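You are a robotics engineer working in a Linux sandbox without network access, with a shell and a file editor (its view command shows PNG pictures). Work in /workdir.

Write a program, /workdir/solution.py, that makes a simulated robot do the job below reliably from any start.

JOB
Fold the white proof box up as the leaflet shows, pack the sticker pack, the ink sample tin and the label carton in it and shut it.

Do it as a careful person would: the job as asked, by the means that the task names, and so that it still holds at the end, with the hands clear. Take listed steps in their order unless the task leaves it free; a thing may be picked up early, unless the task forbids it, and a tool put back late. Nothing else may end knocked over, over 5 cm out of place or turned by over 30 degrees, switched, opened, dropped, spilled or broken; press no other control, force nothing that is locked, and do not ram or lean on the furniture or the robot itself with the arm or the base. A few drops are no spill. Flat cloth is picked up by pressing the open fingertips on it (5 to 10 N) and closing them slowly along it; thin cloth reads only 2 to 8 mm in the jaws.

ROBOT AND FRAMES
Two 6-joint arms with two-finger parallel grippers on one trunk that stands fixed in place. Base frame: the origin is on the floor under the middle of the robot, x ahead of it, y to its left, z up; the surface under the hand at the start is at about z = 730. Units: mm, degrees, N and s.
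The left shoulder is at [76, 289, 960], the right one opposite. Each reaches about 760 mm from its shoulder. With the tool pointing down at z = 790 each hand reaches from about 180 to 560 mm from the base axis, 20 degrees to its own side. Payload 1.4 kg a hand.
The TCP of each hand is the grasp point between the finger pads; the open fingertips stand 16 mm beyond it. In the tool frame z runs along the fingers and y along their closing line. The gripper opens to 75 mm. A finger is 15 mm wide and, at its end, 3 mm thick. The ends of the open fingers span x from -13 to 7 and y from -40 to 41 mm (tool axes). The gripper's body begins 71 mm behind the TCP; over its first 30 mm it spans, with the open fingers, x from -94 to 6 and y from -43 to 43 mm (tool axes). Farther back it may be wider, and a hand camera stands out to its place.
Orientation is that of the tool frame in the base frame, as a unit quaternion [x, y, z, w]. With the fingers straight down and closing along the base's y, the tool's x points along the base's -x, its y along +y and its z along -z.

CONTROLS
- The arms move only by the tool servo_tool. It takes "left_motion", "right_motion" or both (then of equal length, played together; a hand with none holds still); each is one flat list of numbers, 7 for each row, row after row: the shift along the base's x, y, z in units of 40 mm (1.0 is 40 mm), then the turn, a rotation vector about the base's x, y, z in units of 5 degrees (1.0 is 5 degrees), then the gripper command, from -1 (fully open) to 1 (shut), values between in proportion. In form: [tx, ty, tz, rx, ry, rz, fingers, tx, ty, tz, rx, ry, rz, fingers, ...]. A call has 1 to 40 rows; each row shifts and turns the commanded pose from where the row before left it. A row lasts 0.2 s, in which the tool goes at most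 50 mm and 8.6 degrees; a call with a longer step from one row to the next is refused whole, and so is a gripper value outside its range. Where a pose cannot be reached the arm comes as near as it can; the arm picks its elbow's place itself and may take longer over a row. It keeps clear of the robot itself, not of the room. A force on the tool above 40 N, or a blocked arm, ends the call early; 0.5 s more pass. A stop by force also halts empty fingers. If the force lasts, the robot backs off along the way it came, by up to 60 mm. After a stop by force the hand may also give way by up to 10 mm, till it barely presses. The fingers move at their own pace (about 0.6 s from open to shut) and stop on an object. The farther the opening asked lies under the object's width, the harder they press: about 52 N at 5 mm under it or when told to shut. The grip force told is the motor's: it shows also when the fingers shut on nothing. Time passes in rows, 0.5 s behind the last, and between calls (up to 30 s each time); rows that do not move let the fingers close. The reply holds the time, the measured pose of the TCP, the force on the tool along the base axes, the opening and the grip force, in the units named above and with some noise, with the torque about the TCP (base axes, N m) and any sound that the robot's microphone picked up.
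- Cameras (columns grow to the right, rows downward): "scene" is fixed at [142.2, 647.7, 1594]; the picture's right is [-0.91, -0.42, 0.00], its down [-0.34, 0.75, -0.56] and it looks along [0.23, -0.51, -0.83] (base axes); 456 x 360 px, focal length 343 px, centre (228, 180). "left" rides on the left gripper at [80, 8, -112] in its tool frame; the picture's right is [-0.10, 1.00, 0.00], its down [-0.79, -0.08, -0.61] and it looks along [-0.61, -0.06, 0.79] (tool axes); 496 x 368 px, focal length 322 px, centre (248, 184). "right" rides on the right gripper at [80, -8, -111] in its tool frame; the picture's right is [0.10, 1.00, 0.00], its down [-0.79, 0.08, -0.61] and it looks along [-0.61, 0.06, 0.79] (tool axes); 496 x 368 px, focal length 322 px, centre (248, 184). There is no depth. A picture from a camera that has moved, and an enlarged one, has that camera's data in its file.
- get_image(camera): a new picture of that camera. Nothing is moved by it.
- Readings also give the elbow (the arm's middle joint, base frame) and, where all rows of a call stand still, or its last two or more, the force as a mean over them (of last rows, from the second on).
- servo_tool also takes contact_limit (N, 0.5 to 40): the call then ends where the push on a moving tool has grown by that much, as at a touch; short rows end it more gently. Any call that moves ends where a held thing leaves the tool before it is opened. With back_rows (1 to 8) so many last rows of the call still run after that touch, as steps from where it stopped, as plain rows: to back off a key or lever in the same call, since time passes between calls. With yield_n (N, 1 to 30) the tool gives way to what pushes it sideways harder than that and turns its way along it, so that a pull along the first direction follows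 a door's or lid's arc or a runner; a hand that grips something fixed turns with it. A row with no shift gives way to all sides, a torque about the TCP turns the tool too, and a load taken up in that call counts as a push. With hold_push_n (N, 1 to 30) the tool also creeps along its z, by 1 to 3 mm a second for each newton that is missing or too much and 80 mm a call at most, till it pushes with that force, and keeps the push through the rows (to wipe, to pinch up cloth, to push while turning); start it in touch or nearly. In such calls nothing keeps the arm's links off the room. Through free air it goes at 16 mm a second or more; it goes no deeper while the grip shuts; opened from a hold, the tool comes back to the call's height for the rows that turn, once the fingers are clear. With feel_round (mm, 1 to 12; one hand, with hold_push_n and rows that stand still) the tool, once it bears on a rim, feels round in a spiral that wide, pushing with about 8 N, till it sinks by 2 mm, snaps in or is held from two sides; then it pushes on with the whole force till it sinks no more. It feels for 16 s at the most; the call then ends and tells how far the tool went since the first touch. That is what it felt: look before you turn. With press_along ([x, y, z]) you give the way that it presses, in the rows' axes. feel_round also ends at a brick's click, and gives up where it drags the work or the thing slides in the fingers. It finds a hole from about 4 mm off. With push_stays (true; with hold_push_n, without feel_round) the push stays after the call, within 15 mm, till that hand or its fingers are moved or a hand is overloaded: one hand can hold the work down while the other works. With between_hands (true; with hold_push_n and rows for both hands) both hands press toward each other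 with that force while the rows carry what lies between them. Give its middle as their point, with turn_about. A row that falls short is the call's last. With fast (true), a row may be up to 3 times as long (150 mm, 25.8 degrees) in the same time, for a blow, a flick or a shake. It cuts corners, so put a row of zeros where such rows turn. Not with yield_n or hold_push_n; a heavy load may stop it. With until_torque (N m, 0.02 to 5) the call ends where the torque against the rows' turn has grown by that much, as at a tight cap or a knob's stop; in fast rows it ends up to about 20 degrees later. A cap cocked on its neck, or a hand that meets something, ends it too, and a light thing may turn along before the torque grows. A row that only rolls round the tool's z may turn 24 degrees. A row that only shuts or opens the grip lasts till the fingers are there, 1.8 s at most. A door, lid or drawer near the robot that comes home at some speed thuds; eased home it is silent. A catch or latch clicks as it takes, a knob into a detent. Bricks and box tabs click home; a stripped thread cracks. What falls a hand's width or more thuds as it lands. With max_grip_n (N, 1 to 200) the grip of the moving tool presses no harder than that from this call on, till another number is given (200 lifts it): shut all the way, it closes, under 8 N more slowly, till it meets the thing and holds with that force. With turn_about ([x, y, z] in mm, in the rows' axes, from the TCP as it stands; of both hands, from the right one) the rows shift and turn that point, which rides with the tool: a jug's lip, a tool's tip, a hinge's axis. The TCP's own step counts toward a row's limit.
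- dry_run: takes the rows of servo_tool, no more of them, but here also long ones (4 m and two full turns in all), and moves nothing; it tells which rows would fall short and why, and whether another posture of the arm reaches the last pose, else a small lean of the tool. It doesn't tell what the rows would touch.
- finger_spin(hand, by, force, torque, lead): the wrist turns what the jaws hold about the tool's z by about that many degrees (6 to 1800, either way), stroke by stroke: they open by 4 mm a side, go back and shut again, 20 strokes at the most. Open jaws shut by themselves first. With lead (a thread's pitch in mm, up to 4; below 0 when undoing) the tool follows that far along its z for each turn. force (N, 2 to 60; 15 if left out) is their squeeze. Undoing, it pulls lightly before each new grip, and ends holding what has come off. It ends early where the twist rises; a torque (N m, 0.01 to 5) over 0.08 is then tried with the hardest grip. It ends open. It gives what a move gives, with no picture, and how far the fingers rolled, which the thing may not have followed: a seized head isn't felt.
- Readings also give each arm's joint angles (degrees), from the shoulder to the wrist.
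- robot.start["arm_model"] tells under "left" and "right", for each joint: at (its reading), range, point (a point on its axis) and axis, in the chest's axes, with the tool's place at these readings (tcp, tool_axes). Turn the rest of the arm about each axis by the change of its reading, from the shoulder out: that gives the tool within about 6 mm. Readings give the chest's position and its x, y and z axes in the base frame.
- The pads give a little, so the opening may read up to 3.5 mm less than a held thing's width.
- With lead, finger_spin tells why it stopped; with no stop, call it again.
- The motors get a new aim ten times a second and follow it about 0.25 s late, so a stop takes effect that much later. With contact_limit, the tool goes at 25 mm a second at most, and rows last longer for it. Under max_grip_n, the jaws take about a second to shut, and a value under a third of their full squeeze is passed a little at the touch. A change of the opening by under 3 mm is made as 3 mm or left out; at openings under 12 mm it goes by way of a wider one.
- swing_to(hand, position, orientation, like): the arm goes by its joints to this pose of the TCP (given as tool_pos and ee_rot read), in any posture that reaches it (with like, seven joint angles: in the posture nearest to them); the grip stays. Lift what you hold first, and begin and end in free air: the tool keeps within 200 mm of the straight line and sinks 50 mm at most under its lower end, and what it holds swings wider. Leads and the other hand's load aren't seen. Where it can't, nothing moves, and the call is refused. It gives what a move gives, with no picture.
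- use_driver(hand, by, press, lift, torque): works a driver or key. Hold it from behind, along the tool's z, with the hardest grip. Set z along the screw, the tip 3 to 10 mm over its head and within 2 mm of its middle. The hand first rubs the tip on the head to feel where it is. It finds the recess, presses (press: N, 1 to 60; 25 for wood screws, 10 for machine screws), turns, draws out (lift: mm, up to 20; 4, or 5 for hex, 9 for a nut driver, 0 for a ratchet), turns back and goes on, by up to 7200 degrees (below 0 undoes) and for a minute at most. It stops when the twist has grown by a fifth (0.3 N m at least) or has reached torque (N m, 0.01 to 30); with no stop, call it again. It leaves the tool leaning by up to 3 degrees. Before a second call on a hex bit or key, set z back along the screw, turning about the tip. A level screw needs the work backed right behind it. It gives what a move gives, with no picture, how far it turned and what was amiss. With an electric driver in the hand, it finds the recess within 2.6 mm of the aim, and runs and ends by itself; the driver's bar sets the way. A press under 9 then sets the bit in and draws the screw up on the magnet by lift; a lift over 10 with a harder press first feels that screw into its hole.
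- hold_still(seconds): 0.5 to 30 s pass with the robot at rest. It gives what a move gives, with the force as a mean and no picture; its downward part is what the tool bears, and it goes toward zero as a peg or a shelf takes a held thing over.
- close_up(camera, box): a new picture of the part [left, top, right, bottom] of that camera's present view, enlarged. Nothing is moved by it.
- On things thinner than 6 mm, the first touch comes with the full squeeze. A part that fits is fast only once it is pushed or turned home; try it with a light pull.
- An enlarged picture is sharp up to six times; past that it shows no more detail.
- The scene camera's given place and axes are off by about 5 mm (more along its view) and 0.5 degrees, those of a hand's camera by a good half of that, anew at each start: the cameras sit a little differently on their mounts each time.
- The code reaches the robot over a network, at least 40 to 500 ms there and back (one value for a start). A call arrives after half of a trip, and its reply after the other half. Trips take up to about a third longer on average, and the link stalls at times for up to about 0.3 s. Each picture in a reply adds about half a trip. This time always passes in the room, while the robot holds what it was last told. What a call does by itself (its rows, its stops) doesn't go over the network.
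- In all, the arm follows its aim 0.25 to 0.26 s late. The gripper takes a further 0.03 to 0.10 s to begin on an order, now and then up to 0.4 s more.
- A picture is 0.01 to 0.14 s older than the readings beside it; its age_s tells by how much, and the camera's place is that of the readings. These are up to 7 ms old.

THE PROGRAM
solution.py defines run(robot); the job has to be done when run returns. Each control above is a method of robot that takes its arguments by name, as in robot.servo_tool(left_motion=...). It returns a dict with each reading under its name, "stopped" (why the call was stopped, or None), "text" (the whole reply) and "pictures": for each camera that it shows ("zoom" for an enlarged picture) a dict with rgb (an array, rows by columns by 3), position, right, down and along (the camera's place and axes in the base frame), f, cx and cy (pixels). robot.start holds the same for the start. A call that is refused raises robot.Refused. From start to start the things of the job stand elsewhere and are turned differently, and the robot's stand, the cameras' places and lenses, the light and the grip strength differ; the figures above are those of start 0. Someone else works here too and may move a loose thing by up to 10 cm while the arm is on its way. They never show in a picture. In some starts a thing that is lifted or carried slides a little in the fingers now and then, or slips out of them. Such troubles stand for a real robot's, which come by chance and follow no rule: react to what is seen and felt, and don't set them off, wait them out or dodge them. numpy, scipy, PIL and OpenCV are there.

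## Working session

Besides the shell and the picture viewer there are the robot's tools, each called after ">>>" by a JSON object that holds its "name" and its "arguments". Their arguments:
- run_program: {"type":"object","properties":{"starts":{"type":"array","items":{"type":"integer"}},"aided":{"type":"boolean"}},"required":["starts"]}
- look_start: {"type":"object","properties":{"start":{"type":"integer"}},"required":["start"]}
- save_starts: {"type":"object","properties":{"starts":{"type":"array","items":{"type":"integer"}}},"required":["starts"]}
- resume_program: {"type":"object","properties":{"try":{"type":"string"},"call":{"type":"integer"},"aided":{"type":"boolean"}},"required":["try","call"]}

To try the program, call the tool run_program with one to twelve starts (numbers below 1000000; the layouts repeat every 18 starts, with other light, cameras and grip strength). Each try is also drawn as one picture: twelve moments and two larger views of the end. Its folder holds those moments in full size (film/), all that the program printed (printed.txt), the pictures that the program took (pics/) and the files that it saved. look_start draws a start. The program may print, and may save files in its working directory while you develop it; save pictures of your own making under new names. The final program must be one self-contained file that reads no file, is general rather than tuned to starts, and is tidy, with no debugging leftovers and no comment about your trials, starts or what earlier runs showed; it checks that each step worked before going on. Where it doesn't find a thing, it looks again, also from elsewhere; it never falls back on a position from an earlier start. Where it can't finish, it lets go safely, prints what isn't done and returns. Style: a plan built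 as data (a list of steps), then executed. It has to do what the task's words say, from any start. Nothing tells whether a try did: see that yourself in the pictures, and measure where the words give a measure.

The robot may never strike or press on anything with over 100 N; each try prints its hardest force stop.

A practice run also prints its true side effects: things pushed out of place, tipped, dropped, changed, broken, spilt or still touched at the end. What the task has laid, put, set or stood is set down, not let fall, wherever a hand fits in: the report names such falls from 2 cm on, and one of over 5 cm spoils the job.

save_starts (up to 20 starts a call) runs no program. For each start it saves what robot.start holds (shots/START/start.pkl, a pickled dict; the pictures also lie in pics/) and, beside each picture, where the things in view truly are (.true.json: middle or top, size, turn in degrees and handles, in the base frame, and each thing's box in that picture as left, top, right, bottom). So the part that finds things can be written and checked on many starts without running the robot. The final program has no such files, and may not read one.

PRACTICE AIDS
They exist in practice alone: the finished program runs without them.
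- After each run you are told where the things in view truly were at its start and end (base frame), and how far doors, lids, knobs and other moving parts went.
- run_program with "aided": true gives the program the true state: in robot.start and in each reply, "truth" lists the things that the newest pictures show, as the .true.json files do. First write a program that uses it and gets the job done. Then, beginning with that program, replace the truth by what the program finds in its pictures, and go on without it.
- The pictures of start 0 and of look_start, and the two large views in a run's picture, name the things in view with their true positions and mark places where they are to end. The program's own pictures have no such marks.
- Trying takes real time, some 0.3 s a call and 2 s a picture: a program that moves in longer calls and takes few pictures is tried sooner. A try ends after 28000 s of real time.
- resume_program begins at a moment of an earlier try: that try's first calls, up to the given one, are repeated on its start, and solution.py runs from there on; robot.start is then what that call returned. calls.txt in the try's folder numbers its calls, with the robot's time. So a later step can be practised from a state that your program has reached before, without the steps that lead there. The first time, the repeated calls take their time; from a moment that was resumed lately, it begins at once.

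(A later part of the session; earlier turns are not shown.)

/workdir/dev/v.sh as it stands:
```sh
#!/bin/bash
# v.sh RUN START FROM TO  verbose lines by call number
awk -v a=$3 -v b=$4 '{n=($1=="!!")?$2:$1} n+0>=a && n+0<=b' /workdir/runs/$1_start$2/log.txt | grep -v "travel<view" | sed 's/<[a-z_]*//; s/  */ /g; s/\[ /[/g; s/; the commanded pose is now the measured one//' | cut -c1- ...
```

```bash
cd /workdir; cat src/5_hands.py; cat src/2_arms.py
```

```text
# ---------------------------------------------------------------- moving the hands

OPEN = 75
STOPPED = 'the commanded pose is now the measured one'
CRUISE = 72      # the fingertips' height over the table on their way
DOWN = np.diag([-1., 1, -1])
INWARD, FORWARD = np.eye(6)[:2]     # turns of the two joints at the shoulder
PARK = {'left': [(290, 480, 900), (230, 520, 900), (150, 530, 900)], 'right': [(300, -330, 930)]}
BALLS = np.array([      # what the robot keeps clear of itself: link, middle and radius; the hand's in the tool frame
    (5, -3, 0, 0, 20), (5, -20, 0, -45, 24), *((5, x, y, -64, 14) for x in (-86, -44, -2) for y in (-55, 55)), (5, -92, 0, -92, 15),
    (5, 88, 0, -122, 16), (5, 45, 0, -120, 14), (5, -44, 0, -110, 28), (5, -45, 0, -158, 33),
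    (4, 5, 0, -25, 33), (4, 3, 0, 29, 35), (3, 52, 0, 67, 33), (3, 20, 0, 5, 47), (3, 0, 0, 0, 48),
    (2, 205, 0, 65, 39), (2, 160, 0, 57, 37), (2, 115, 0, 57, 38), (2, 61, 0, 46, 50), (2, 0, 0, 0, 52),
    *((1, 0, 0, z, 46) for z in (200, 150, 100, 50, 0)), (0, 0, 0, -10, 50)])
HAND, LIMB, UPPER = BALLS[:, 0] == 5, np.isin(BALLS[:, 0], (2, 3, 4)), BALLS[:, 0] < 2
NOBODY = np.zeros((0, 4))
BLOCKS = np.array([[(-94, -43, -101), (6, 43, -71)], [(-80, -38, -200), (-8, 38, -101)],
                   [(0, -12, -125), (70, 12, -100)], [(62, -24, -140), (106, 24, -98)]], float)
WITH_FINGERS = np.r_[BLOCKS, [[(-13, -43, -71), (7, 43, 16)]]]
CORNERS = np.array([c for low, high in BLOCKS for c in product(*zip(low, high))])


def fingers(tilt=0, lean=0, flip=1):
    """Tool axes in a crease's frame: fingers down, closing across the crease, leaned along it, then tilted inward."""
    return turn(Y, -tilt) @ turn(X, lean) @ np.array([flip * Y, flip * X, -Z]).T


def spheres(arm, q):
    """Balls that cover the hand and its arm."""
    T, points, turns = arm.chain.links(q)
    points[5], turns[5] = T.p, T.R
    return np.c_[points[BALLS[:, 0]] + np.einsum('nij,nj->ni', turns[BALLS[:, 0]], BALLS[:, 1:4]), BALLS[:, 4]]


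def occupied(arm):
    """The same where the arm is, and where it aims."""
    return np.r_[spheres(arm, arm.q), spheres(arm, arm.chain.solve(arm.command)[0])]


def silhouette(arm, other):
    """Balls within which a hand's camera may see the robot."""
    digits = [(*T((x, side * (hand.opening / 2 + y), z)), r) for hand in (arm, other) for T in [hand.true()] for side in (1, -1)
              for x, y, z, r in ((-3, 0, 8, 17), (-10, 5, -16, 26), (-20, 10, -44, 36), (-35, 18, -72, 52))]
    return np.r_[digits, spheres(other, other.q) + (0, 0, 0, 30), [(90, y, 860, 95) for y in range(-420, 421, 70)]]


def gap(A, B):
    return (cdist(A[:, :3], B[:, :3]) - A[:, 3:] - B[:, 3:].sum(1)).min(initial=999)


def body_gap(balls):
    """How far an arm keeps from the trunk, and its hand from its own shoulder."""
    outside = np.maximum(np.abs(balls[~UPPER, :3] - (64, 0, 830)) - (100, 426, 34), 0)
    return min((np.linalg.norm(outside, axis=1) - balls[~UPPER, 3]).min() - 8, gap(balls[HAND], balls[UPPER]))


def room(T, points, blocks=BLOCKS):
    """How far the hand's body and camera keep from the table and from these points."""
    local = T.inv()(points)[:, None]
    outside = np.linalg.norm(np.maximum(np.maximum(blocks[:, 0] - local, local - blocks[:, 1]), 0), axis=2)
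    return min(outside.min(initial=99), T(CORNERS)[:, 2].min() - TABLE)


def lowest(T):
    return T(np.r_[CORNERS, [tip(1, OPEN), tip(-1, OPEN)]])[:, 2].min() - TABLE


def risen(arm, T, by, way=Z):
    """A tool frame, moved up by so much or as far as the arm reaches."""
    return next((U for rise in np.arange(by, 0, -12) for U in [T.shifted(rise * way)] if arm.solve(U)[1] > 1), T)


def aims(arm, poses, press):
    """The joints' aims while the hand presses down at the lowest of these tool frames."""
    heights = [T(tip())[2] for T in poses]
    return [arm.pressing(arm.solve(T)[0], press) for T, z in zip(poses, heights) if press and z < min(heights) + 35]


def touch(T):
    """Ways that bring the fingertips into light touch at a tool frame, so that they do not skid once they press."""
    return Way(T.shifted(-5 * Z), speed=10), Way(rows=2)


def flat(rows):
    return [float(x) for row in rows for x in row]


# What a hand has to reach: the options, each option's tool frames and cost, the panels that it may touch, and how hard it presses down.
Reach = namedtuple('Reach', 'arm options poses cost but press', defaults=[(), 0])


def action(steps):
    """An action first yields what its hand has to reach, and goes on with the option that is chosen."""
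    @wraps(steps)
    def do(self, *args):
        running = steps(self, *args)
        with suppress(StopIteration):
            self.chosen = self.choose(next(running))
            running.send(self.chosen)
    do.reach = lambda self, *args: next(steps(self, *args))
    return do


class Hands:
    """Both arms: playing motions, and choosing poses that they reach."""

    def __init__(self, robot):
        self.robot = robot
        self.left, self.right = self.arms = [Arm(robot.start, hand) for hand in ('left', 'right')]
        self.box, self.things, self.sounds = Box((420, 100, 0)), np.zeros((0, 3)), ''
        self.chosen, self.failed = None, []     # the option that was last chosen, and those that have led nowhere
        self.shunned = []                       # places of the box where a step has failed
        self.edge, self.wall = 0, 630       # where the table begins (x), and how far to the left it is known to be free (y)

    def other(self, arm):
        return self.left if arm is self.right else self.right

    def read(self, reply):
        self.sounds += ''.join(re.findall('heard:.*', reply['text']))
        for arm in self.arms:
            arm.read(reply)
        return reply['text']

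    def play(self, *parts, **options):
        """Runs (arm, ways) pairs together; tells whether they ran to their end."""
        aims = {arm: arm.command for arm, _ in parts}
        rows = {arm: arm.rows(ways) for arm, ways in parts}
        n = max(map(len, rows.values()))
        rows = {arm: r + [[0] * 6 + r[-1][6:]] * (n - len(r)) for arm, r in rows.items()}
        for i in range(0, n, 40):
            text = self.read(self.robot.servo_tool(**{arm.hand + '_motion': flat(r[i:i + 40]) for arm, r in rows.items()}, **options))
            short = re.search(r'out of reach.*?row (\d+)', text)
            if STOPPED in text:
                holding = [(arm, Way(arm.true(arm.goal), push=arm.push)) for arm in self.arms if arm.push and arm not in rows]
                for arm in self.arms:
                    self.anchor(arm)
                for arm, way in holding:
                    self.move(arm, way)
                return False
            if short:
                for arm in rows:
                    arm.lose(aims[arm], rows[arm][:i + int(short[1])])
                return False
        return True

    def move(self, arm, *ways, **options):
        return self.play((arm, ways), **options)

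    def wait(self, seconds):
        self.read(self.robot.hold_still(seconds=seconds))

    def settle(self, arm, T, tolerance, tries=3, gain=.8):
        """Aims farther as long as the fingertips fall short of a tool frame."""
        for _ in range(tries):
            if arm.miss(T) < tolerance:
                break
            arm.insist(gain)
            self.move(arm, Way(T, push=arm.push, speed=10))

    def track(self, arm, T, width=None, tolerance=2.5, push=(), **options):
        """Goes to a tool frame against a load that is not known."""
        self.move(arm, Way(T, width, push, speed=10), **options)
        self.settle(arm, T, tolerance)

    def over(self, arm, T, margin=0):
        """Tool frames from above the hand to above T, between which the joints take it clear of all things and of the other arm."""
        points, beside = np.r_[self.box.raised(), self.things], occupied(self.other(arm))

        def clearance(q):
            F, balls = arm.true(q), spheres(arm, q)
            return min(lowest(F) - CRUISE + 20, room(F, points, WITH_FINGERS), min(gap(balls, beside), self.elbow_room(balls, points)) - margin)
        for height, lift, away in sorted(product(range(CRUISE, 200, 40), range(0, 33, 8), (0, 12, 24)), key=lambda way: np.dot(way, (1, 6, 4))):
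            q0, q1 = (arm.solve(risen(arm, F, height - lowest(F)))[0] for F in (arm.true(), T))
            detour = -lift * FORWARD - away * INWARD
            stops = [q0, q0 + detour, q1 + detour, q1] if lift or away else [q0, q1]
            ends = [(q, clearance(q)) for q in (q0, q1)]
            path = [q for a, b in zip(stops, stops[1:]) for q in np.linspace(a, b, 2 + int(np.abs(b - a).max() / 4))]
            if all(clearance(q) > min(12, *(free + np.linalg.norm(q - end) - 2 for end, free in ends)) for q in path):
                return [arm.true(q) for q in stops]
        raise OutOfReach(f'the {arm.hand} hand finds no free way')

    def anchor(self, arm):
        """Sets the robot's aim anew where a stop has left it in doubt."""
        T = arm.told
        arm.resync(True)
        with suppress(self.robot.Refused):
            text = self.read(self.robot.swing_to(hand=arm.hand, position=flat([T.p]), orientation=flat([Rot.from_matrix(T.R).as_quat()]),
                                                 like=flat([np.insert(arm.q, 2, 0)])))
            arm.lost = STOPPED in text

    def travel(self, arm, T, width=None, tolerance=.8):
        """Up, over the box and down to a tool frame."""
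        for margin in (0, 0, 15, 30):
            first, *stops = self.over(arm, T, margin)
            arm.extra[:] = 0
            if arm.lost:
                self.move(arm, Way(first, speed=30))
                self.anchor(arm)
            if self.move(arm, Way(first, speed=30), *(Way(F, width, speed=36, by_joints=True) for F in stops), Way(T)):
                arm.lost |= arm.miss(T) > 9
                return self.settle(arm, T, tolerance)
        raise Trouble(f'the {arm.hand} hand is held up on its way')

    def park(self, arm):
        points = np.r_[self.box.raised(), self.things]
        T = max((Frame(place, DOWN) for place in PARK[arm.hand]), key=lambda T: min(40, room(T, points, WITH_FINGERS)))
        if arm.miss(T) > 40:
            self.travel(arm, T, tolerance=40)

    def let_go(self, arm, width=None):
        """Eases off, opens the fingers, and draws back along them."""
        arm.extra[:] = 0
        T = arm.true()
        self.move(arm, Way(T, rows=2), Way(T, width, rows=1 if width is None else 4), max_grip_n=45)
        up = max((risen(arm, T, 72, way) for way in (-1.25 * T.R[:, 2], .9 * Z)), key=lambda U: np.linalg.norm(U.p - T.p))
        if not self.move(arm, Way(up)):
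            self.move(arm, Way(up))
        self.settle(arm, up, 8)

    def elbow_room(self, balls, points):
        """How far an arm keeps from the robot's body and the wall, and its wrist and forearm from these points."""
        return min(body_gap(balls), self.wall - (balls[:, 1] + balls[:, 3]).max(), gap(balls[LIMB], points))

    def ease(self, arm, poses, points, beside, press=0):
        """How comfortably an arm takes these tool frames: degrees from joint limits, or millimetres from things and from these balls."""
        worst, postures = 12, []
        for T in poses:
            q, margin = arm.solve(T)
            x, _, z = T(tip())
            worst = min(worst, margin, x - self.edge + 12 if z < TABLE + 7 else 99)
            if worst < 0:
                return worst - 20
            postures.append(q)
        worst = min(worst, *(room(T, points) - 3 for T in poses))
        for i, q in enumerate(postures + aims(arm, poses, press)):
            if worst > 0:
                balls = spheres(arm, q)
                worst = min(worst, self.elbow_room(balls, points if i < len(poses) else NOBODY) / 2, gap(balls, beside) / 2 - 2)
        return worst

    def passes(self, arm, poses, press=0):
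        """Asks the robot whether it would go over to these tool frames and through them."""
        try:
            stops = [arm.solve(T)[0] for T in self.over(arm, poses[0])]
            path = [q for a, b in zip(stops, stops[1:]) for q in np.linspace(a, b, 2 + int(np.abs(b - a).max() / 25))[1:]]
            rows, last = [], arm.command
            for q in stops[:1] + path + [arm.solve(T)[0] for T in poses] + aims(arm, poses, press):
                T = arm.chain.links(q)[0]
                rows.append([*(T.p - last.p) / 40, *rotvec(T.R @ last.R.T) / 5, 0])
                last = T
            return 'would fall short' not in self.robot.dry_run(**{arm.hand + '_motion': flat(rows)})['text']
        except (OutOfReach, self.robot.Refused):
            return False

    def rated(self, reach, beside):
        """Each option with its ease."""
        points = np.r_[self.box.raised(reach.but), self.things]
        return ((option, self.ease(reach.arm, reach.poses(*option), points, beside, reach.press)) for option in reach.options)

    def feasible(self, reach, beside=NOBODY):
        return any(ease > 1.5 for _, ease in self.rated(reach, beside))

    def ranked(self, reach, beside):
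        """The options whose tool frames can be taken, the best first."""
        costs = {option: reach.cost(*option) - ease + 6 * self.failed.count(option) for option, ease in self.rated(reach, beside) if ease > .5}
        return sorted(costs, key=costs.get)

    def choose(self, reach):
        for option in self.ranked(reach, occupied(self.other(reach.arm)))[:12]:
            if self.passes(reach.arm, reach.poses(*option), reach.press):
                return option
        raise OutOfReach(f'the {reach.arm.hand} hand does not reach')

    def swept(self, act, arm, *args):
        """For each of the best ways to do an action, balls that cover the arm throughout it."""
        reach = act.reach(self, arm, *args)
        return [np.concatenate([spheres(arm, arm.solve(T)[0]) for T in reach.poses(*option)]) for option in self.ranked(reach, NOBODY)[:3]]
# ---------------------------------------------------------------- arms

JOINTS = [0, 1, 3, 4, 5, 6]
STIFFNESS = vec(80, 80, 80, 10, 10, 10)          # N m per radian
FRICTION = vec(.15, .6, .4, .5, .2, .1)          # degrees by which a moving joint trails
SAG = vec(-.15, -.27, -.89, -1.1, .14, 0) / 50   # unread bending per degree of posture
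SAG_ZERO = vec(40, 20, 95, 55, 90, 0)
MOST_LEAD = 115                                  # mm by which the aim may lie beyond the tool without a stop
STRETCHED = vec(0, 0, 90, 0, 90, 0)


class Chain:
    """Forward and inverse kinematics of one arm as its motors read it."""

    def __init__(self, start, hand):
        m = start['arm_model'][hand]
        chest = vec(0, 0, 960)
        self.at = np.array(m['at'])[JOINTS]
        self.range = np.array(m['range'])[JOINTS]
        self.points = np.array(m['point'])[JOINTS] + chest
        self.axes = np.array([unit(np.array(a)) for a in np.array(m['axis'])[JOINTS]])
        self.tool = Frame(m['tcp'] + chest, Rot.from_matrix(np.array(m['tool_axes']).T).as_matrix())
        self.tool, self.points, turns = self.links(STRETCHED)
        self.at, self.axes = STRETCHED, np.round(self.turned_axes(turns))
        self.wrist = self.tool.inv()(vec(self.points[4, 0], *self.points[5, 1:]))

    def links(self, q):
        """The tool's frame, each joint's point, and the turn of the link that it carries."""
        F, points, turns = Frame(), [], []
        for p, a, d in zip(self.points, self.axes, q - self.at):
            points.append(F(p))
            F = F * about(p, a, d)
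            turns.append(F.R)
        return F * self.tool, np.array(points), np.array(turns)

    def turned_axes(self, turns):
        return np.einsum('nij,nj->ni', turns, self.axes)

    def solve(self, T):
        """Joint angles for a tool frame, and how many degrees they keep from their limits."""
        P, A = self.points, self.axes
        w = T(self.wrist) - P[0]
        az = np.arctan2(w[1], w[0])
        M = turn(Z, -np.degrees(az)) @ T.R @ self.tool.R.T
        pitch, side, roll = np.arctan2(-M[2, 0], M[0, 0]), np.arcsin(np.clip(M[1, 0], -1, 1)), np.arctan2(-M[1, 2], M[1, 1])
        plane = (P[:, 0] - P[0, 0]) + 1j * (P[:, 2] - P[0, 2])
        upper, fore = plane[2] - plane[1], plane[3] - plane[2]
        d = np.hypot(w[0], w[1]) + 1j * w[2] - (P[4, 0] - P[3, 0]) * np.exp(-1j * pitch) - plane[1]
        c = (abs(d) ** 2 + abs(upper) ** 2 - abs(fore) ** 2) / (2 * abs(d) * abs(upper))
        elbow = abs(upper) * np.exp(1j * (np.angle(d) + np.arccos(np.clip(c, -1, 1))))
        q2, q23 = -np.angle(elbow / upper), -np.angle((d - elbow) / fore)
        q = STRETCHED + wrap(np.degrees([az * A[0, 2], q2, q23 - q2, pitch - q23, side * A[4, 2], roll * A[5, 0]]))
        stretch = (abs(upper) + abs(fore) - abs(d) - 4) / 2
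        return q, min((q - self.range[:, 0]).min(), (self.range[:, 1] - q).min(), stretch)


class Way:
    """One leg of a motion: where the tool goes, its opening, and the forces it is to put on things there."""

    def __init__(self, tool=None, width=None, push=(), twist=(0, 0, 0), rows=None, speed=25, by_joints=False):
        self.twist = 1000 * np.array(twist, float)
        self.tool, self.width, self.push, self.rows, self.speed, self.by_joints = tool, width, push, rows, speed, by_joints


class Arm:
    """One arm: its true pose from the readings, and rows that make up for its soft, sticky joints."""

    def __init__(self, start, hand):
        self.hand, self.chain = hand, Chain(start, hand)
        self.error = np.zeros(15)       # joint offsets, shift of the foot, shift and turn of the camera; learnt from pictures
        self.read(start)
        p = start['pictures'][hand]
        axes = Rot.from_matrix(np.array([p['right'], p['down'], p['along']]).T).as_matrix()
        self.mount = self.told.inv() * Frame(p['position'], axes)
        self.width = self.opening
        self.resync()

    def read(self, reply):
        h = self.hand
        self.q = np.array(reply[h + '_joint angles'])[JOINTS]
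        self.told = Frame(reply[h + '_tool_pos'], Rot.from_quat(reply[h + '_ee_rot']).as_matrix())
        self.opening, self.force = reply[h + '_gripper_width'], np.array(reply[h + '_contact_force'])
        self.torque, self.squeeze = np.array(reply[h + '_wrist_torque']), reply[h + '_gripper_force']

    def resync(self, lost=False):
        """After a stop the robot's aim is about where the tool stands."""
        self.command, self.goal, self.wrench = self.told, self.q.copy(), np.zeros(6)
        self.slide, self.extra, self.lost, self.push = np.zeros(6), np.zeros(6), lost, ()

    def lose(self, aim, rows):
        """After a row that fell short the robot's aim lies somewhere near that row's end."""
        self.resync(True)
        for row in np.array(rows):
            aim = Frame(aim.p + 40 * row[:3], from_rotvec(5 * row[3:6]) @ aim.R)
        self.command = aim

    def true(self, q=None, error=None):
        q, e = self.q if q is None else q, self.error if error is None else error
        T = self.chain.links(q + e[:6] + SAG * (q - SAG_ZERO))[0]
        return Frame(T.p + e[6:9], T.R)

    def camera(self, q, error=None):
        e = self.error if error is None else error
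        return self.true(q, e) * Frame(self.mount.p + e[9:12], self.mount.R @ from_rotvec(e[12:]))

    def miss(self, T):
        return np.linalg.norm(self.true()(tip()) - T(tip()))

    def solve(self, T):
        q, _ = self.chain.solve(Frame(T.p - self.error[6:9], T.R))
        q = (q - self.error[:6] + SAG * SAG_ZERO) / (1 + SAG)
        return q, min(_, (q - self.chain.range[:, 0]).min(), (self.chain.range[:, 1] - q).min())

    def rows(self, ways):
        out, before = [], dict(vars(self))
        for way in ways:
            q0, T0, w0 = self.goal, self.true(self.goal), self.wrench
            T1 = T0 if way.tool is None else way.tool
            q1, w1 = self.solve(T1)[0], np.r_[0, 0, 0, way.twist]
            for at, force in way.push:
                w1 += np.r_[force, np.cross(T1.R @ at, force)]
            swing = rotvec(T1.R @ T0.R.T)
            n = way.rows or int(np.ceil(max(1, np.linalg.norm(T1.p - T0.p) / way.speed, np.linalg.norm(swing) / min(7.5, way.speed / 4),
                                            np.linalg.norm((w1 - w0)[:3]) / 4)))
            self.width, self.push = self.width if way.width is None else way.width, way.push
            for f in np.arange(1, n + 1) / n:
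                q, margin = (q0 + f * (q1 - q0), 9) if way.by_joints else self.solve(
                    Frame(T0.p + f * (T1.p - T0.p), from_rotvec(f * swing) @ T0.R))
                if margin < -10:
                    vars(self).update(before)
                    raise OutOfReach(f'the {self.hand} hand does not reach')
                out += self.step(q, w0 + f * (w1 - w0))
        return out

    def load(self, q, wrench):
        """How far each joint's aim has to lie ahead for a force and torque, and how far the tool's aim then does."""
        T, P, turns = self.chain.links(q)
        A = self.chain.turned_axes(turns)
        load = (np.cross(A, T.p - P) @ wrench[:3] + A @ wrench[3:]) / 1000 / STIFFNESS
        lead = np.linalg.norm(load @ np.cross(A, T.p - P))
        return np.degrees(load) * min(1, MOST_LEAD / (1e-9 + lead)), lead

    def within_limits(self, q):
        return np.clip(q, *(self.chain.range + (.5, -.5)).T)

    def pressing(self, q, force):
        """The joints' aim for a downward force."""
        return self.within_limits(q + self.load(q, vec(0, 0, -force, 0, 0, 0))[0])

    def step(self, q, wrench):
        load = self.load(q, wrench)[0]
        pressing = (np.abs(load) > 1) & (np.abs(q - self.goal) < .6)
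        self.slide = np.where(pressing, np.sign(load), np.clip(self.slide + (q - self.goal) / .15, -1, 1))
        self.goal, self.wrench = q, wrench
        T = self.chain.links(self.within_limits(q + self.extra + FRICTION * self.slide + load))[0]
        shift, swing = T.p - self.command.p, rotvec(T.R @ self.command.R.T)
        n = int(np.ceil(max(1, np.linalg.norm(shift) / 49, np.linalg.norm(swing) / 8.4)))
        self.command = T
        return [[*shift / 40 / n, *swing / 5 / n, float(np.clip(1 - self.width / 37.5, -1, 1))]] * n

    def insist(self, gain=.8):
        """Under a load that is not known well: aim farther by what the joints still miss."""
        most = np.degrees(vec(5, 9, 7, 3, 3, 2) / STIFFNESS)
        self.extra = np.clip(self.extra + gain * (self.goal - self.q), -most, most)


def tip(side=0, width=0):
    """The end of a finger (side 1 or -1), or the point between both, in the tool frame."""
    return vec(-3, side * width / 2, 16)


def placed(R, at, point=tip()):
    """The tool frame with axes R that has its given point at a place."""
    return Frame(at - R @ point, R)
```

```bash
cd /workdir; cat src/3_box.py; cat src/6_eyes.py; cat src/1_geometry.py
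```

```text
# ---------------------------------------------------------------- the box

MID = 1.5
HINGES = {  # panel: parent, point of the crease in the flat blank, way out from it, length
    'left side': (None, (-91.5, 0), (-1, 0), 48.6),
    'right side': (None, (91.5, 0), (1, 0), 48.6),
    'left front ear': ('left side', (-116, -83.2), (0, -1), 58.5),
    'right front ear': ('right side', (116, -83.2), (0, -1), 58.5),
    'left back ear': ('left side', (-116, 83.2), (0, 1), 56.8),
    'right back ear': ('right side', (116, 83.2), (0, 1), 56.8),
    'front wall': (None, (0, -86.6), (0, -1), 50.1),
    'wall top': ('front wall', (0, -136.7), (0, -1), 6.7),
    'inner wall': ('wall top', (0, -143.4), (0, -1), 46),
    'back wall': (None, (0, 86.5), (0, 1), 49.9),
    'lid': ('back wall', (0, 136.4), (0, 1), 163.1),
    'lid flap': ('lid', (0, 299.5), (0, 1), 40.7),
    'left lid wing': ('lid', (-86.8, 232), (-1, 0), 41.2),
    'right lid wing': ('lid', (86.8, 232), (1, 0), 41.2),
}
HALVES = {  # the right half of each panel's outline in the flat blank, or the whole of a right panel
    None: [(91.5, -86.6), (91.5, 86.5)],
    'side': [(91.5, -83.3), (140.1, -83.3), (140.1, 83.3), (91.5, 83.3)],
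    'front ear': [(93.4, -83.2), (93.4, -141.7), (127.8, -141.7), (138.6, -121), (138.6, -83.2)],
    'back ear': [(138.6, 83.2), (138.6, 120), (128.3, 140), (93.4, 140), (93.4, 83.2)],
    'front wall': [(91.4, -136.7), (91.4, -86.6)],
    'wall top': [(87.6, -143.4), (88, -136.7)],
    'inner wall': [(32.3, -189.4), (34, -192.6), (65, -192.6), (66.7, -189.4), (85, -189.4), (87.6, -143.4)],
    'back wall': [(91, 86.5), (91, 136.4)],
    'lid': [(86.8, 136.4), (86.8, 299.5)],
    'lid flap': [(82, 299.5), (69.3, 340.2)],
    'lid wing': [(86.8, 142), (95, 144.7), (103, 150.4), (113, 162), (121, 173.5), (128, 188), (128, 275.7), (86.8, 291.3)],
}


def outline(name):
    """A panel's corners, counter-clockwise."""
    if name in HALVES:
        half = np.array(HALVES[name])
        return np.r_[half, half[::-1] * (-1, 1)]
    side, kind = name.split(' ', 1)
    return np.array(HALVES[kind]) if side == 'right' else np.array(HALVES[kind])[::-1] * (-1, 1)


def along_edges(corners, step):
    return np.concatenate([np.linspace(a, b, 1 + int(np.linalg.norm(b - a) / step), endpoint=False)
                           for a, b in zip(corners, np.roll(corners, -1, 0))])


def lineage(name):
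    """The creases that carry a panel."""
    return [] if name is None else [name, *lineage(HINGES[name][0])]


PANELS = [None, *HINGES]
CARRIES = np.array([[hinge in lineage(name) for hinge in HINGES] for name in PANELS])
RIMS = {name: np.insert(along_edges(outline(name), 12), 2, MID, axis=1) for name in HINGES}
RIMS['lid'] = np.r_[RIMS['lid'], list(product(range(-60, 61, 30), range(165, 280, 28), [MID]))]


class Box:
    """Where the blank lies and how far each crease is folded."""

    def __init__(self, pose, angle=None):
        self.pose, self.angle = vec(*pose), angle or dict.fromkeys(HINGES, 0.0)
        self.panels = {None: planar(*pose)}

    def frame(self):
        return self.panels[None]

    def panel(self, name):
        """Maps the flat blank's points of a panel to where they are."""
        if name not in self.panels:
            parent, at, out, _ = HINGES[name]
            self.panels[name] = self.panel(parent) * about(vec(*at, MID), (out[1], -out[0], 0), self.angle[name])
        return self.panels[name]

    def crease(self, name):
        """On the parent's underside: x out over the crease, y along it, z to the inner face."""
        parent, at, out, _ = HINGES[name]
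        out = vec(*out, 0)
        return self.panel(parent) * Frame((*at, 0), np.array([out, (-out[1], out[0], 0), Z]).T)

    def moved(self, pose):
        return Box(pose, self.angle)

    def bent(self, angles):
        return Box(self.pose, {**self.angle, **angles})

    def rims(self, but=()):
        return np.concatenate([self.panel(name)(RIMS[name]) for name in HINGES if name not in but])

    def raised(self, but=()):
        """Points on the panels that stand up."""
        points = self.rims(but)
        return points[points[:, 2] > TABLE + 8]
# ---------------------------------------------------------------- looking

BESIDE = [(350, -80), (540, -80), (580, -330), (380, -330)]     # spots from which the table's right part is seen
VIEWS = [(330, 0, 15), (300, 40, 40), (380, -60, 10), (420, 90, 10)]      # distance, side and slant of the looks at the box
PAIRS = [('back wall', 'lid'), ('front wall', 'inner wall')]      # creases whose angles are told only together
SIGHT = unit(vec(0, -.2, 1))    # in a camera's axes: the part of its picture that the fingers leave free


def viewpoint(arm, target, distance, yaw, pitch=0, lean=0):
    """The tool frame from which the hand's camera looks at a target."""
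    R = turn(Z, yaw) @ turn(Y, pitch) @ turn(X, lean) @ DOWN
    return Frame(target - R @ (distance * arm.mount.R @ SIGHT + arm.mount.p), R)


class Eyes(Hands):
    """Taking pictures, and what is learnt from them."""

    def __init__(self, robot):
        super().__init__(robot)
        self.leaflet, self.board, self.items = None, None, {}
        self.bounds = {}    # between which angles a crease can lie, where that is known

    def shoot(self, arm, reply=None):
        reply = reply or self.robot.get_image(camera=arm.hand)
        return Picture(arm, reply['pictures'][arm.hand], silhouette(arm, self.other(arm)))

    def view(self, arm, T):
        self.travel(arm, T, 0, tolerance=99)
        self.wait(.5)
        return self.shoot(arm)

    def peer(self, arm, target, distance, side=0, slant=10):
        """A picture of a target, from as near to the wished distance, side and slant as the arm comes."""
        def cost(far, yaw, pitch, lean):
            return .05 * abs(far - distance) + .1 * (abs(yaw - side) + abs(lean)) + .2 * abs(pitch - slant)
        points = np.r_[self.box.raised(), self.things]
        options = [how for how in product((distance, .85 * distance, 1.2 * distance), (side - 30, side, side + 30), range(-20, 41, 15), (-20, 0, 20))
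                   if room(viewpoint(arm, target, *how), points, WITH_FINGERS) > 25]
        how = self.choose(Reach(arm, options, lambda *how: [viewpoint(arm, target, *how)], cost))
        return self.view(arm, viewpoint(arm, target, *how))

    def find_blank(self):
        pictures = [self.shoot(arm, self.robot.start) for arm in self.arms]
        places = [(self.left, (300, 300, 1000)), (self.right, (300, -200, 1000)), (self.left, (250, 150, 1040))]
        for picture in chain(pictures, (self.view(arm, Frame(place, turn(Y, 15) @ DOWN)) for arm, place in places)):
            fit = sight(self.box, picture, 250, 180, 10)
            if fit:
                self.box = fit.box
                return
        raise Trouble('the blank is not to be seen')

    def varied_views(self, arm, count=12):
        """Tool frames with the blank in view that differ as much as they can, none of them beyond it."""
        poses, B = [], self.box.frame()
        for u, v, *how in np.random.default_rng(0).uniform((-40, -80, 230, -130, -25, -35), (40, 160, 400, 130, 40, 35), (900, 6)):
            T = viewpoint(arm, B((u, v, 0)), *how)
            corners = T(np.r_[CORNERS, [tip()]])
            if ((T.R @ arm.mount.R @ SIGHT)[2] < -.68 and lowest(T) > 90 and corners[:, 0].max() < B.p[0] + 130 and corners[:, 1].max() < 560
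                    and self.ease(arm, [T], self.things, occupied(self.other(arm))) > 8):
                poses.append(T)
        q = np.array([arm.solve(T)[0] for T in poses] + [arm.q])
        apart, picked = np.linalg.norm((q[:, None] - q) * (1, 1, 1, 1, 1, .5), axis=2), [len(poses)]
        for _ in range(min(count, len(poses))):
            picked.append(apart[picked].min(0).argmax())
        last = picked.pop(0)
        while picked:
            last = picked.pop(apart[last, picked].argmin())
            yield poses[last]

    def learn_arms(self):
        """Learns each arm's errors from many views of the flat blank; returns the pictures."""
        pictures, sightings = [], []
        for arm in self.arms[::-1]:
            self.park(self.other(arm))
            for T in self.varied_views(arm):
                if self.passes(arm, [T]):
                    pictures.append(self.view(arm, T))
                    sightings += filter(None, [sight(self.box, pictures[-1], 64, 10, 4)])
                    if len(sightings) % 4 == 1:
                        self.box = self.box.moved(calibrate(self.arms, self.box.pose, sightings))
            if sum(fit.pictures[0].arm is arm for fit in sightings) < 5:
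                raise Trouble(f'the {arm.hand} camera does not see the blank')
        self.box = self.box.moved(calibrate(self.arms, self.box.pose, sightings))
        return pictures

    def survey(self):
        """Finds the blank, learns the arms' errors, and maps the table."""
        self.find_blank()
        self.park(self.left)
        pictures = [self.peer(self.right, vec(*spot, TABLE), 420) for spot in BESIDE]
        pictures += self.learn_arms()
        for picture in pictures:
            picture.camera = picture.arm.camera(picture.q)
        for spots in ([], [(280, 200), (560, 300)], [(280, -200), (600, -150)]):
            for x, y in spots:
                arm = self.left if y > 0 else self.right
                self.park(self.other(arm))
                pictures.append(self.peer(arm, vec(x, y, TABLE), 420))
            self.edge, self.leaflet = table_edge(self.box, pictures), leaflet_points(self.box, pictures)
            self.board = board_points(pictures, self.edge)
            if self.leaflet is not None and self.board is not None:
                break
        else:
            raise Trouble('the leaflet or the board is not to be seen')
        for name in ITEMS:
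            place, miss = min((find_item(name, picture, BOARD_FLOOR) for picture in pictures[:4]), key=lambda f: f[1])
            self.items[name] = place if miss < 4 else np.r_[self.board.mean(0)[:2], BOARD_FLOOR, 0]
        self.wall = max(self.wall, self.box.frame()([(-90, 340, 0), (90, 340, 0)])[:, 1].max())
        self.list_things()

    def list_things(self):
        self.things = np.concatenate([self.leaflet, self.board, *(item_corners(*item) for item in self.items.items())])

    def locate(self, pictures, loose, *search):
        """The model of the box that these pictures bear out best, near what is known."""
        box = self.box.moved(search_pose(self.box, pictures, *search, but=loose)[0])
        pairs = [pair for pair in PAIRS if set(pair) <= set(loose)]
        for names in pairs + [(name,) for name in loose if name not in chain(*pairs)]:
            box = box.bent(search_angles(box, pictures, names, self.bounds.get(names[0], (-6, 126))))
        return Fit(box, pictures, angles=[8 if name in loose else 2.5 for name in HINGES])

    def glance(self, arm):
        """Corrects the box's place by what a camera sees from where it is, if it sees enough."""
        self.wait(.5)
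        fit = self.locate([self.shoot(arm)], (), 12, 4.8, 3)
        if fit.share() > .55 and fit.matched.sum() > 25:
            self.box = self.box.moved(fit.box.pose)
        return fit

    def look(self, arm, *loose, at=(0, 0, 0), farther=0):
        """Finds anew where the box is and how these creases are folded."""
        pictures = []
        for distance, *view in VIEWS:
            pictures.append(self.peer(arm, self.box.frame()(at), distance + farther, *view))
            for search in ((21, 7.2, 3), (120, 40, 6)) if len(pictures) > bool(loose) else ():
                fit = self.locate(pictures, loose, *search)
                if fit.share() > .6 and all(fit.share(name) > .45 for name in loose[:2]):
                    self.box = fit.box
                    return fit
        raise Trouble('the box is not to be made out')
# ---------------------------------------------------------------- geometry

X, Y, Z = np.eye(3)
TABLE = 730.0


class Trouble(Exception):
    """A step cannot be done as planned."""


class OutOfReach(Trouble):
    """No posture of the arm serves."""


def vec(*a):
    return np.array(a, float)


def unit(v):
    return v / np.linalg.norm(v)


def turn(axis, deg):
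    t = np.radians(deg)
    x, y, z = axis
    k = np.array([[0, -z, y], [z, 0, -x], [-y, x, 0]])
    return np.eye(3) + np.sin(t) * k + (1 - np.cos(t)) * k @ k


def rotvec(R):
    return np.degrees(Rot.from_matrix(R).as_rotvec())


def from_rotvec(v):
    n = np.linalg.norm(v)
    return turn(v / n, n) if n > 1e-9 else np.eye(3)


def cis(deg):
    return np.exp(1j * np.radians(deg))


def cos(deg):
    return np.cos(np.radians(deg))


def sin(deg):
    return np.sin(np.radians(deg))


def wrap(deg):
    return (deg + 180) % 360 - 180


class Frame:
    """A place and axes; maps local points to the frame's parent."""

    def __init__(self, p=(0, 0, 0), R=np.eye(3)):
        self.p, self.R = np.array(p, float), R

    def __call__(self, pts):
        return np.asarray(pts, float) @ self.R.T + self.p

    def __mul__(self, other):
        return Frame(self(other.p), self.R @ other.R)

    def inv(self):
        return Frame(-self.R.T @ self.p, self.R.T)

    def shifted(self, by):
        return Frame(self.p + by, self.R)


def planar(x, y, yaw, z=TABLE):
    return Frame((x, y, z), turn(Z, yaw))


def about(point, axis, deg):
    R = turn(axis, deg)
    return Frame(point - R @ point, R)
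```

```bash
cd /workdir; grep -n "lift_front\|roll_front\[" runs/104_start47/log.txt | head -40 | cut -c1-160; echo; dev/v.sh 104 47 520 572
```

```text
330:    466 travel<lift_front r [ -40.3 -206.4    4.5] miss [-0.2 -2.   0.5] w 0.0 F [-1. -2.  2.] dq [-0.1 -0.3  0.5 -0.2  0.   0.1]
332:    468 follow_front<lift_front r [ -39.3 -185.2    0.5] miss [ 0.8 -3.8 -3.5] w 0.0 F [ 0. -2.  2.] dq [-0.4  0.5  0.3 -0.3 -0.1 -0.1]
333:    469 follow_front<lift_front r [ -35.4 -137.6   17.6] miss [4.6 5.  8.7] w 0.0 F [-1. -7.  1.] dq [-0.1 -0.8 -0.1 -0.7  0.5  0. ]
337:    473 follow_front<lift_front r [ -35.8 -112.7   35.7] miss [ 4.2 12.  12.3] w 0.0 F [ 1. -3. -4.] dq [-0.1 -0.1 -0.4 -2.9 -0.2 -0.9]
341:    477 follow_front<lift_front r [ -37.2 -109.3   38.6] miss [2.9 5.6 3.5] w 0.0 F [ 1. -3. -0.] dq [-0.2  0.3 -0.5 -1.1 -0.2 -0.2]
345:    481 follow_front<lift_front r [ -43.5 -103.8   44.1] miss [-3.4 -3.6  0.8] w 0.0 F [ 1. -4.  0.] dq [ 0.2 -0.7  0.7  0.5 -0.3  0.2]
346:    482 follow_front<lift_front r [-47.3 -93.6  38.2] miss [ -7.2 -10.   -7.1] w 0.0 F [ 0. -6.  3.] dq [ 0.3 -0.1  0.9  1.5 -0.6  0. ]
350:    487 lift_front<lock_front r [ -40.4 -188.9   60. ] miss [-0.4 -2.3  0.1] w 0.0 F [ 1.  2. -2.] dq [-0.1 -0.3  0.6 -0.3 -0.2  0. ]
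361:  lift_front[0,1] p63-64 t1004 [407.7 174.  -19.6] e[ 0.7 -0.   0.4] s0.75 FW=44(44)
428:  roll_front[20,1] p65-66 t1096 [407.4 174.5 -19.3] e[ 0.3  0.5 -0.3] s0.80 LS=67(66) RS=69(70) FW=58(56) IW=18(17)
437:  roll_front[20,1] p67-68 t1136 [406.9 174.7 -19.2] e[-0.3  0.4  0.1] s0.82 IW=15(17)
446:  roll_front[20,1] p69-70 t1176 [407.1 174.7 -19.2] e[-0.   0.5  0.1] s0.82 WT=-1(4) IW=19(17)

 520 follow_front r [-41.9 -118.2 67.2] miss [-1.8 -5.5 -7.7] w 59.7 F [-0. -3. 1.] dq [-0.2 0.3 0.3 1.1 -0.9 -0.2]
 521 settle r [-40.9 -117.7 68.8] miss [-0.8 -4.9 -6.1] w 59.7 F [0. -2. -1.] dq [-0.1 0.3 0.2 0.9 -0.3 0.3]
 522 settle r [-41.3 -116.8 69.4] miss [-1.2 -4.1 -5.5] w 59.7 F [-0. -3. 1.] dq [0. 0.3 0.2 0.7 -0.2 0.2]
 523 settle r [-40.9 -113.6 72. ] miss [-0.9 -0.9 -2.9] w 59.7 F [0. -1. -1.] dq [0. 0.3 -0.2 0.5 -0.2 0.2]
 524 follow_front r [-39.7 -101.7 62.4] miss [0.3 -12.5 -9.9] w 59.7 F [0. -3. 1.] dq [-0.1 0.2 0.7 2.2 0.3 -0. ]
 525 settle r [-40.1 -99.2 64. ] miss [-0. -10. -8.4] w 59.7 F [0. -3. 1.] dq [-0.1 0.2 0.3 2.3 0.1 0.1]
 526 settle r [-39.4 -95.5 67.1] miss [0.6 -6.3 -5.3] w 59.7 F [-0. -2. 2.] dq [-0.1 0.2 -0. 1.7 0.2 0.2]
 527 settle r [-39.1 -92.6 69.2] miss [0.9 -3.4 -3.1] w 59.7 F [1. -2. 1.] dq [-0.1 0.2 -0. 0.8 0.2 0.2]
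 528 follow_front r [-39.6 -89. 67.1] miss [0.5 -8.5 1.1] w 59.7 F [-1. -6. 6.] dq [-0. -1.2 0.9 1.7 0.4 0.3]
 529 settle r [-39.7 -84.4 69. ] miss [0.3 -3.9 3. ] w 59.7 F [-1. -7. 6.] dq [0.3 -0.7 0.1 1.4 1.1 0.2]
 530 follow_front r [-38. -64.7 73.7] miss [2. 8.9 16.3] w 59.4 F [-3. -5. 10.] dq [0.4 -0.9 -0.8 -0.9 1.7 0.1]
 531 settle r [-38.6 -64.5 72.8] miss [1.4 9.1 15.4] w 59.4 F [-4. -7. 12.] dq [0.4 -0.8 -0.9 -0.7 1.5 -0.3]
 532 settle r [-38.6 -63.9 73.3] miss [1.5 9.7 15.8] w 59.1 F [-4. -3. 12.] dq [0.4 -0.8 -0.7 -1.3 1.5 -0.3]
 533 settle r [-38.6 -64.5 72.1] miss [1.4 9.1 14.7] w 59.1 F [-3. -5. 13.] dq [0.4 -0.7 -0.6 -1.4 1.5 -0.3]
 534 follow_front r [-39.4 -62. 68.8] miss [0.7 6.8 19.9] w 55.4 F [-5. -8. 18.] dq [0.6 -1.9 0.1 -0.9 1.8 -0.4]
 535 settle r [-39.3 -60.4 68.9] miss [0.8 8.4 20. ] w 55.4 F [-5. -6. 19.] dq [0.6 -1.7 0. -1.4 1.8 -0.4]
 536 settle r [-39.1 -55.8 67.7] miss [0.9 13. 18.7] w 57.4 F [-5. -5. 19.] dq [0.5 -1. -0.4 -2.6 1.4 -0.5]
 537 settle r [-38.9 -54.9 66.9] miss [1.1 13.9 18. ] w 57.4 F [-6. -5. 20.] dq [0.3 -0.9 -0.7 -2.3 0.8 -0.5]
 !! 538 follow_front stopped in row 7 (right hand): the held thing left the tool
 541 follow_front l [2.2 51.7 -3.8] miss [2.2 6.7 -9. ] w 0.0 F [0. -1. 17.] dq [-0. 0.3 -0.1 -2.1 2. 0. ]
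 541 follow_front r [-41.5 -79.1 17.3] miss [-0.3 3.1 2.5] w 51.8 F [0. 1. 0.] dq [0.2 -0.1 0. -0.7 0.4 0. ]
 542 settle r [-40.9 -71.8 35. ] miss [-0.8 -3.4 -8.3] w 51.8 F [1. 1. -2.] dq [-0.2 0.9 -0.3 0.7 -0.7 0.2]
 543 settle r [-39.8 -72.9 36.7] miss [0.2 -4.5 -6.6] w 51.8 F [0. 0. -2.] dq [-0.3 0.6 -0.2 1. -0.6 0.2]
 544 settle r [-40.7 -72.9 39.2] miss [-0.7 -4.5 -4.1] w 51.8 F [0. 1. -2.] dq [-0.1 0.2 0.1 0.9 -0.3 0.1]
 545 follow_front r [-43.8 -102.6 21.5] miss [-3.7 -32.8 -16.3] w 46.9 F [0. -4. 4.] dq [-0.1 0.5 1.7 5.2 -0.8 0.5]
 546 settle r [-42.8 -93.6 23.4] miss [-2.7 -23.8 -14.4] w 46.9 F [0. -4. 2.] dq [-0.1 0.7 1.1 3.7 -0.7 0.4]
 547 settle r [-42.3 -91.5 25.5] miss [-2.3 -21.7 -12.3] w 47.2 F [-2. -5. 3.] dq [-0. 0.6 1. 3.4 -0.3 0.5]
 548 settle r [-42.4 -85.4 29. ] miss [-2.3 -15.6 -8.9] w 47.5 F [-0. -4. 4.] dq [0.1 0.6 0.3 3. -0.2 0.5]
 549 follow_front r [-41.7 -72.9 30.7] miss [-1.7 -0.3 -2.4] w 40.6 F [-0. 1. 1.] dq [-0. -0.1 0.5 -0.5 -0.7 0.1]
 550 follow_front r [-40.5 -79. 31.6] miss [-0.5 -2.5 5.5] w 32.7 F [0. -6. 3.] dq [-0. -1.1 0.7 0.5 -0.3 0.5]
 551 settle r [-39.7 -78.9 31.1] miss [0.4 -2.3 5.1] w 32.7 F [0. -7. 4.] dq [-0.1 -0.6 -0.2 1.2 -0.3 0.5]
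 552 follow_front r [-38.1 -83.3 33. ] miss [2. -1.9 12.1] w 23.4 F [-0. 2. 6.] dq [-0. -1.1 -0.5 1.9 0.7 0.7]
 553 settle r [-37.9 -83.6 32.4] miss [2.2 -2.2 11.5] w 23.4 F [-1. -5. 7.] dq [-0. -0.9 -0.7 2.1 0.8 0.6]
 554 settle r [-38.7 -83.2 32. ] miss [1.4 -1.8 11. ] w 23.4 F [-1. -5. 9.] dq [0.1 -0.8 -0.8 2.1 0.8 0.6]
 555 settle r [-37.6 -83.2 31.3] miss [2.5 -1.8 10.4] w 23.8 F [-3. 2. 11.] dq [-0. -0.9 -0.4 1.6 0.9 0.5]
 556 roll_front r [-37.9 -84.1 36.2] miss [2.2 -1.5 20.5] w 5.6 F [-1. -2. 6.] dq [0.1 -2. -0.7 3. 1.1 0.8]
 557 roll_front r [-37.9 -84.1 36.2] miss [2.2 -1.5 20.5] w 5.0 F [-1. -2. 7.] dq [0.1 -2. -0.7 3. 1.1 0.8]
 558 roll_front r [-39.3 -83.8 38. ] miss [-1.4 0.3 1.8] w 5.6 F [0. 0. -3.] dq [0.2 -0.2 -0. 0.2 0.1 0.1]
 559 let_go r [-40.1 -83.9 40.3] miss [-0.8 -0.1 2.4] w 74.9 F [0. -1. -0.] dq [0.1 0.1 -0.8 1.1 -0. 0.2]
 560 let_go r [-72. -86. 120.4] miss [-0.2 -2.5 -1.5] w 74.9 F [1. -3. -1.] dq [0. -0.1 0.5 0.1 -0. -0.1]
 561 travel r [71. -509.5 183.8] miss [0.8 0.4 -0.2] w 74.9 F [2. 1. -0.] dq [0.2 -0.3 0.3 -0.5 0.1 -0.2]
 562 let_go l [2.2 48.8 2.3] miss [0.5 -2. 5.9] w 20.1 F [-2. -1. 4.] dq [-0. -0.4 -0.1 1. -0.9 -0.2]
 563 let_go l [1.3 105.6 68.4] miss [-0.2 -0.3 0.8] w 20.1 F [-2. -2. -0.] dq [-0. -0.1 0.1 0.1 -0.1 0.3]
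 564 travel l [-209.3 249.4 151.7] miss [1.3 -0.4 -2.3] w 20.1 F [1. 0. -0.] dq [0.1 0.3 0.1 -0.3 -0.3 0.2]
```

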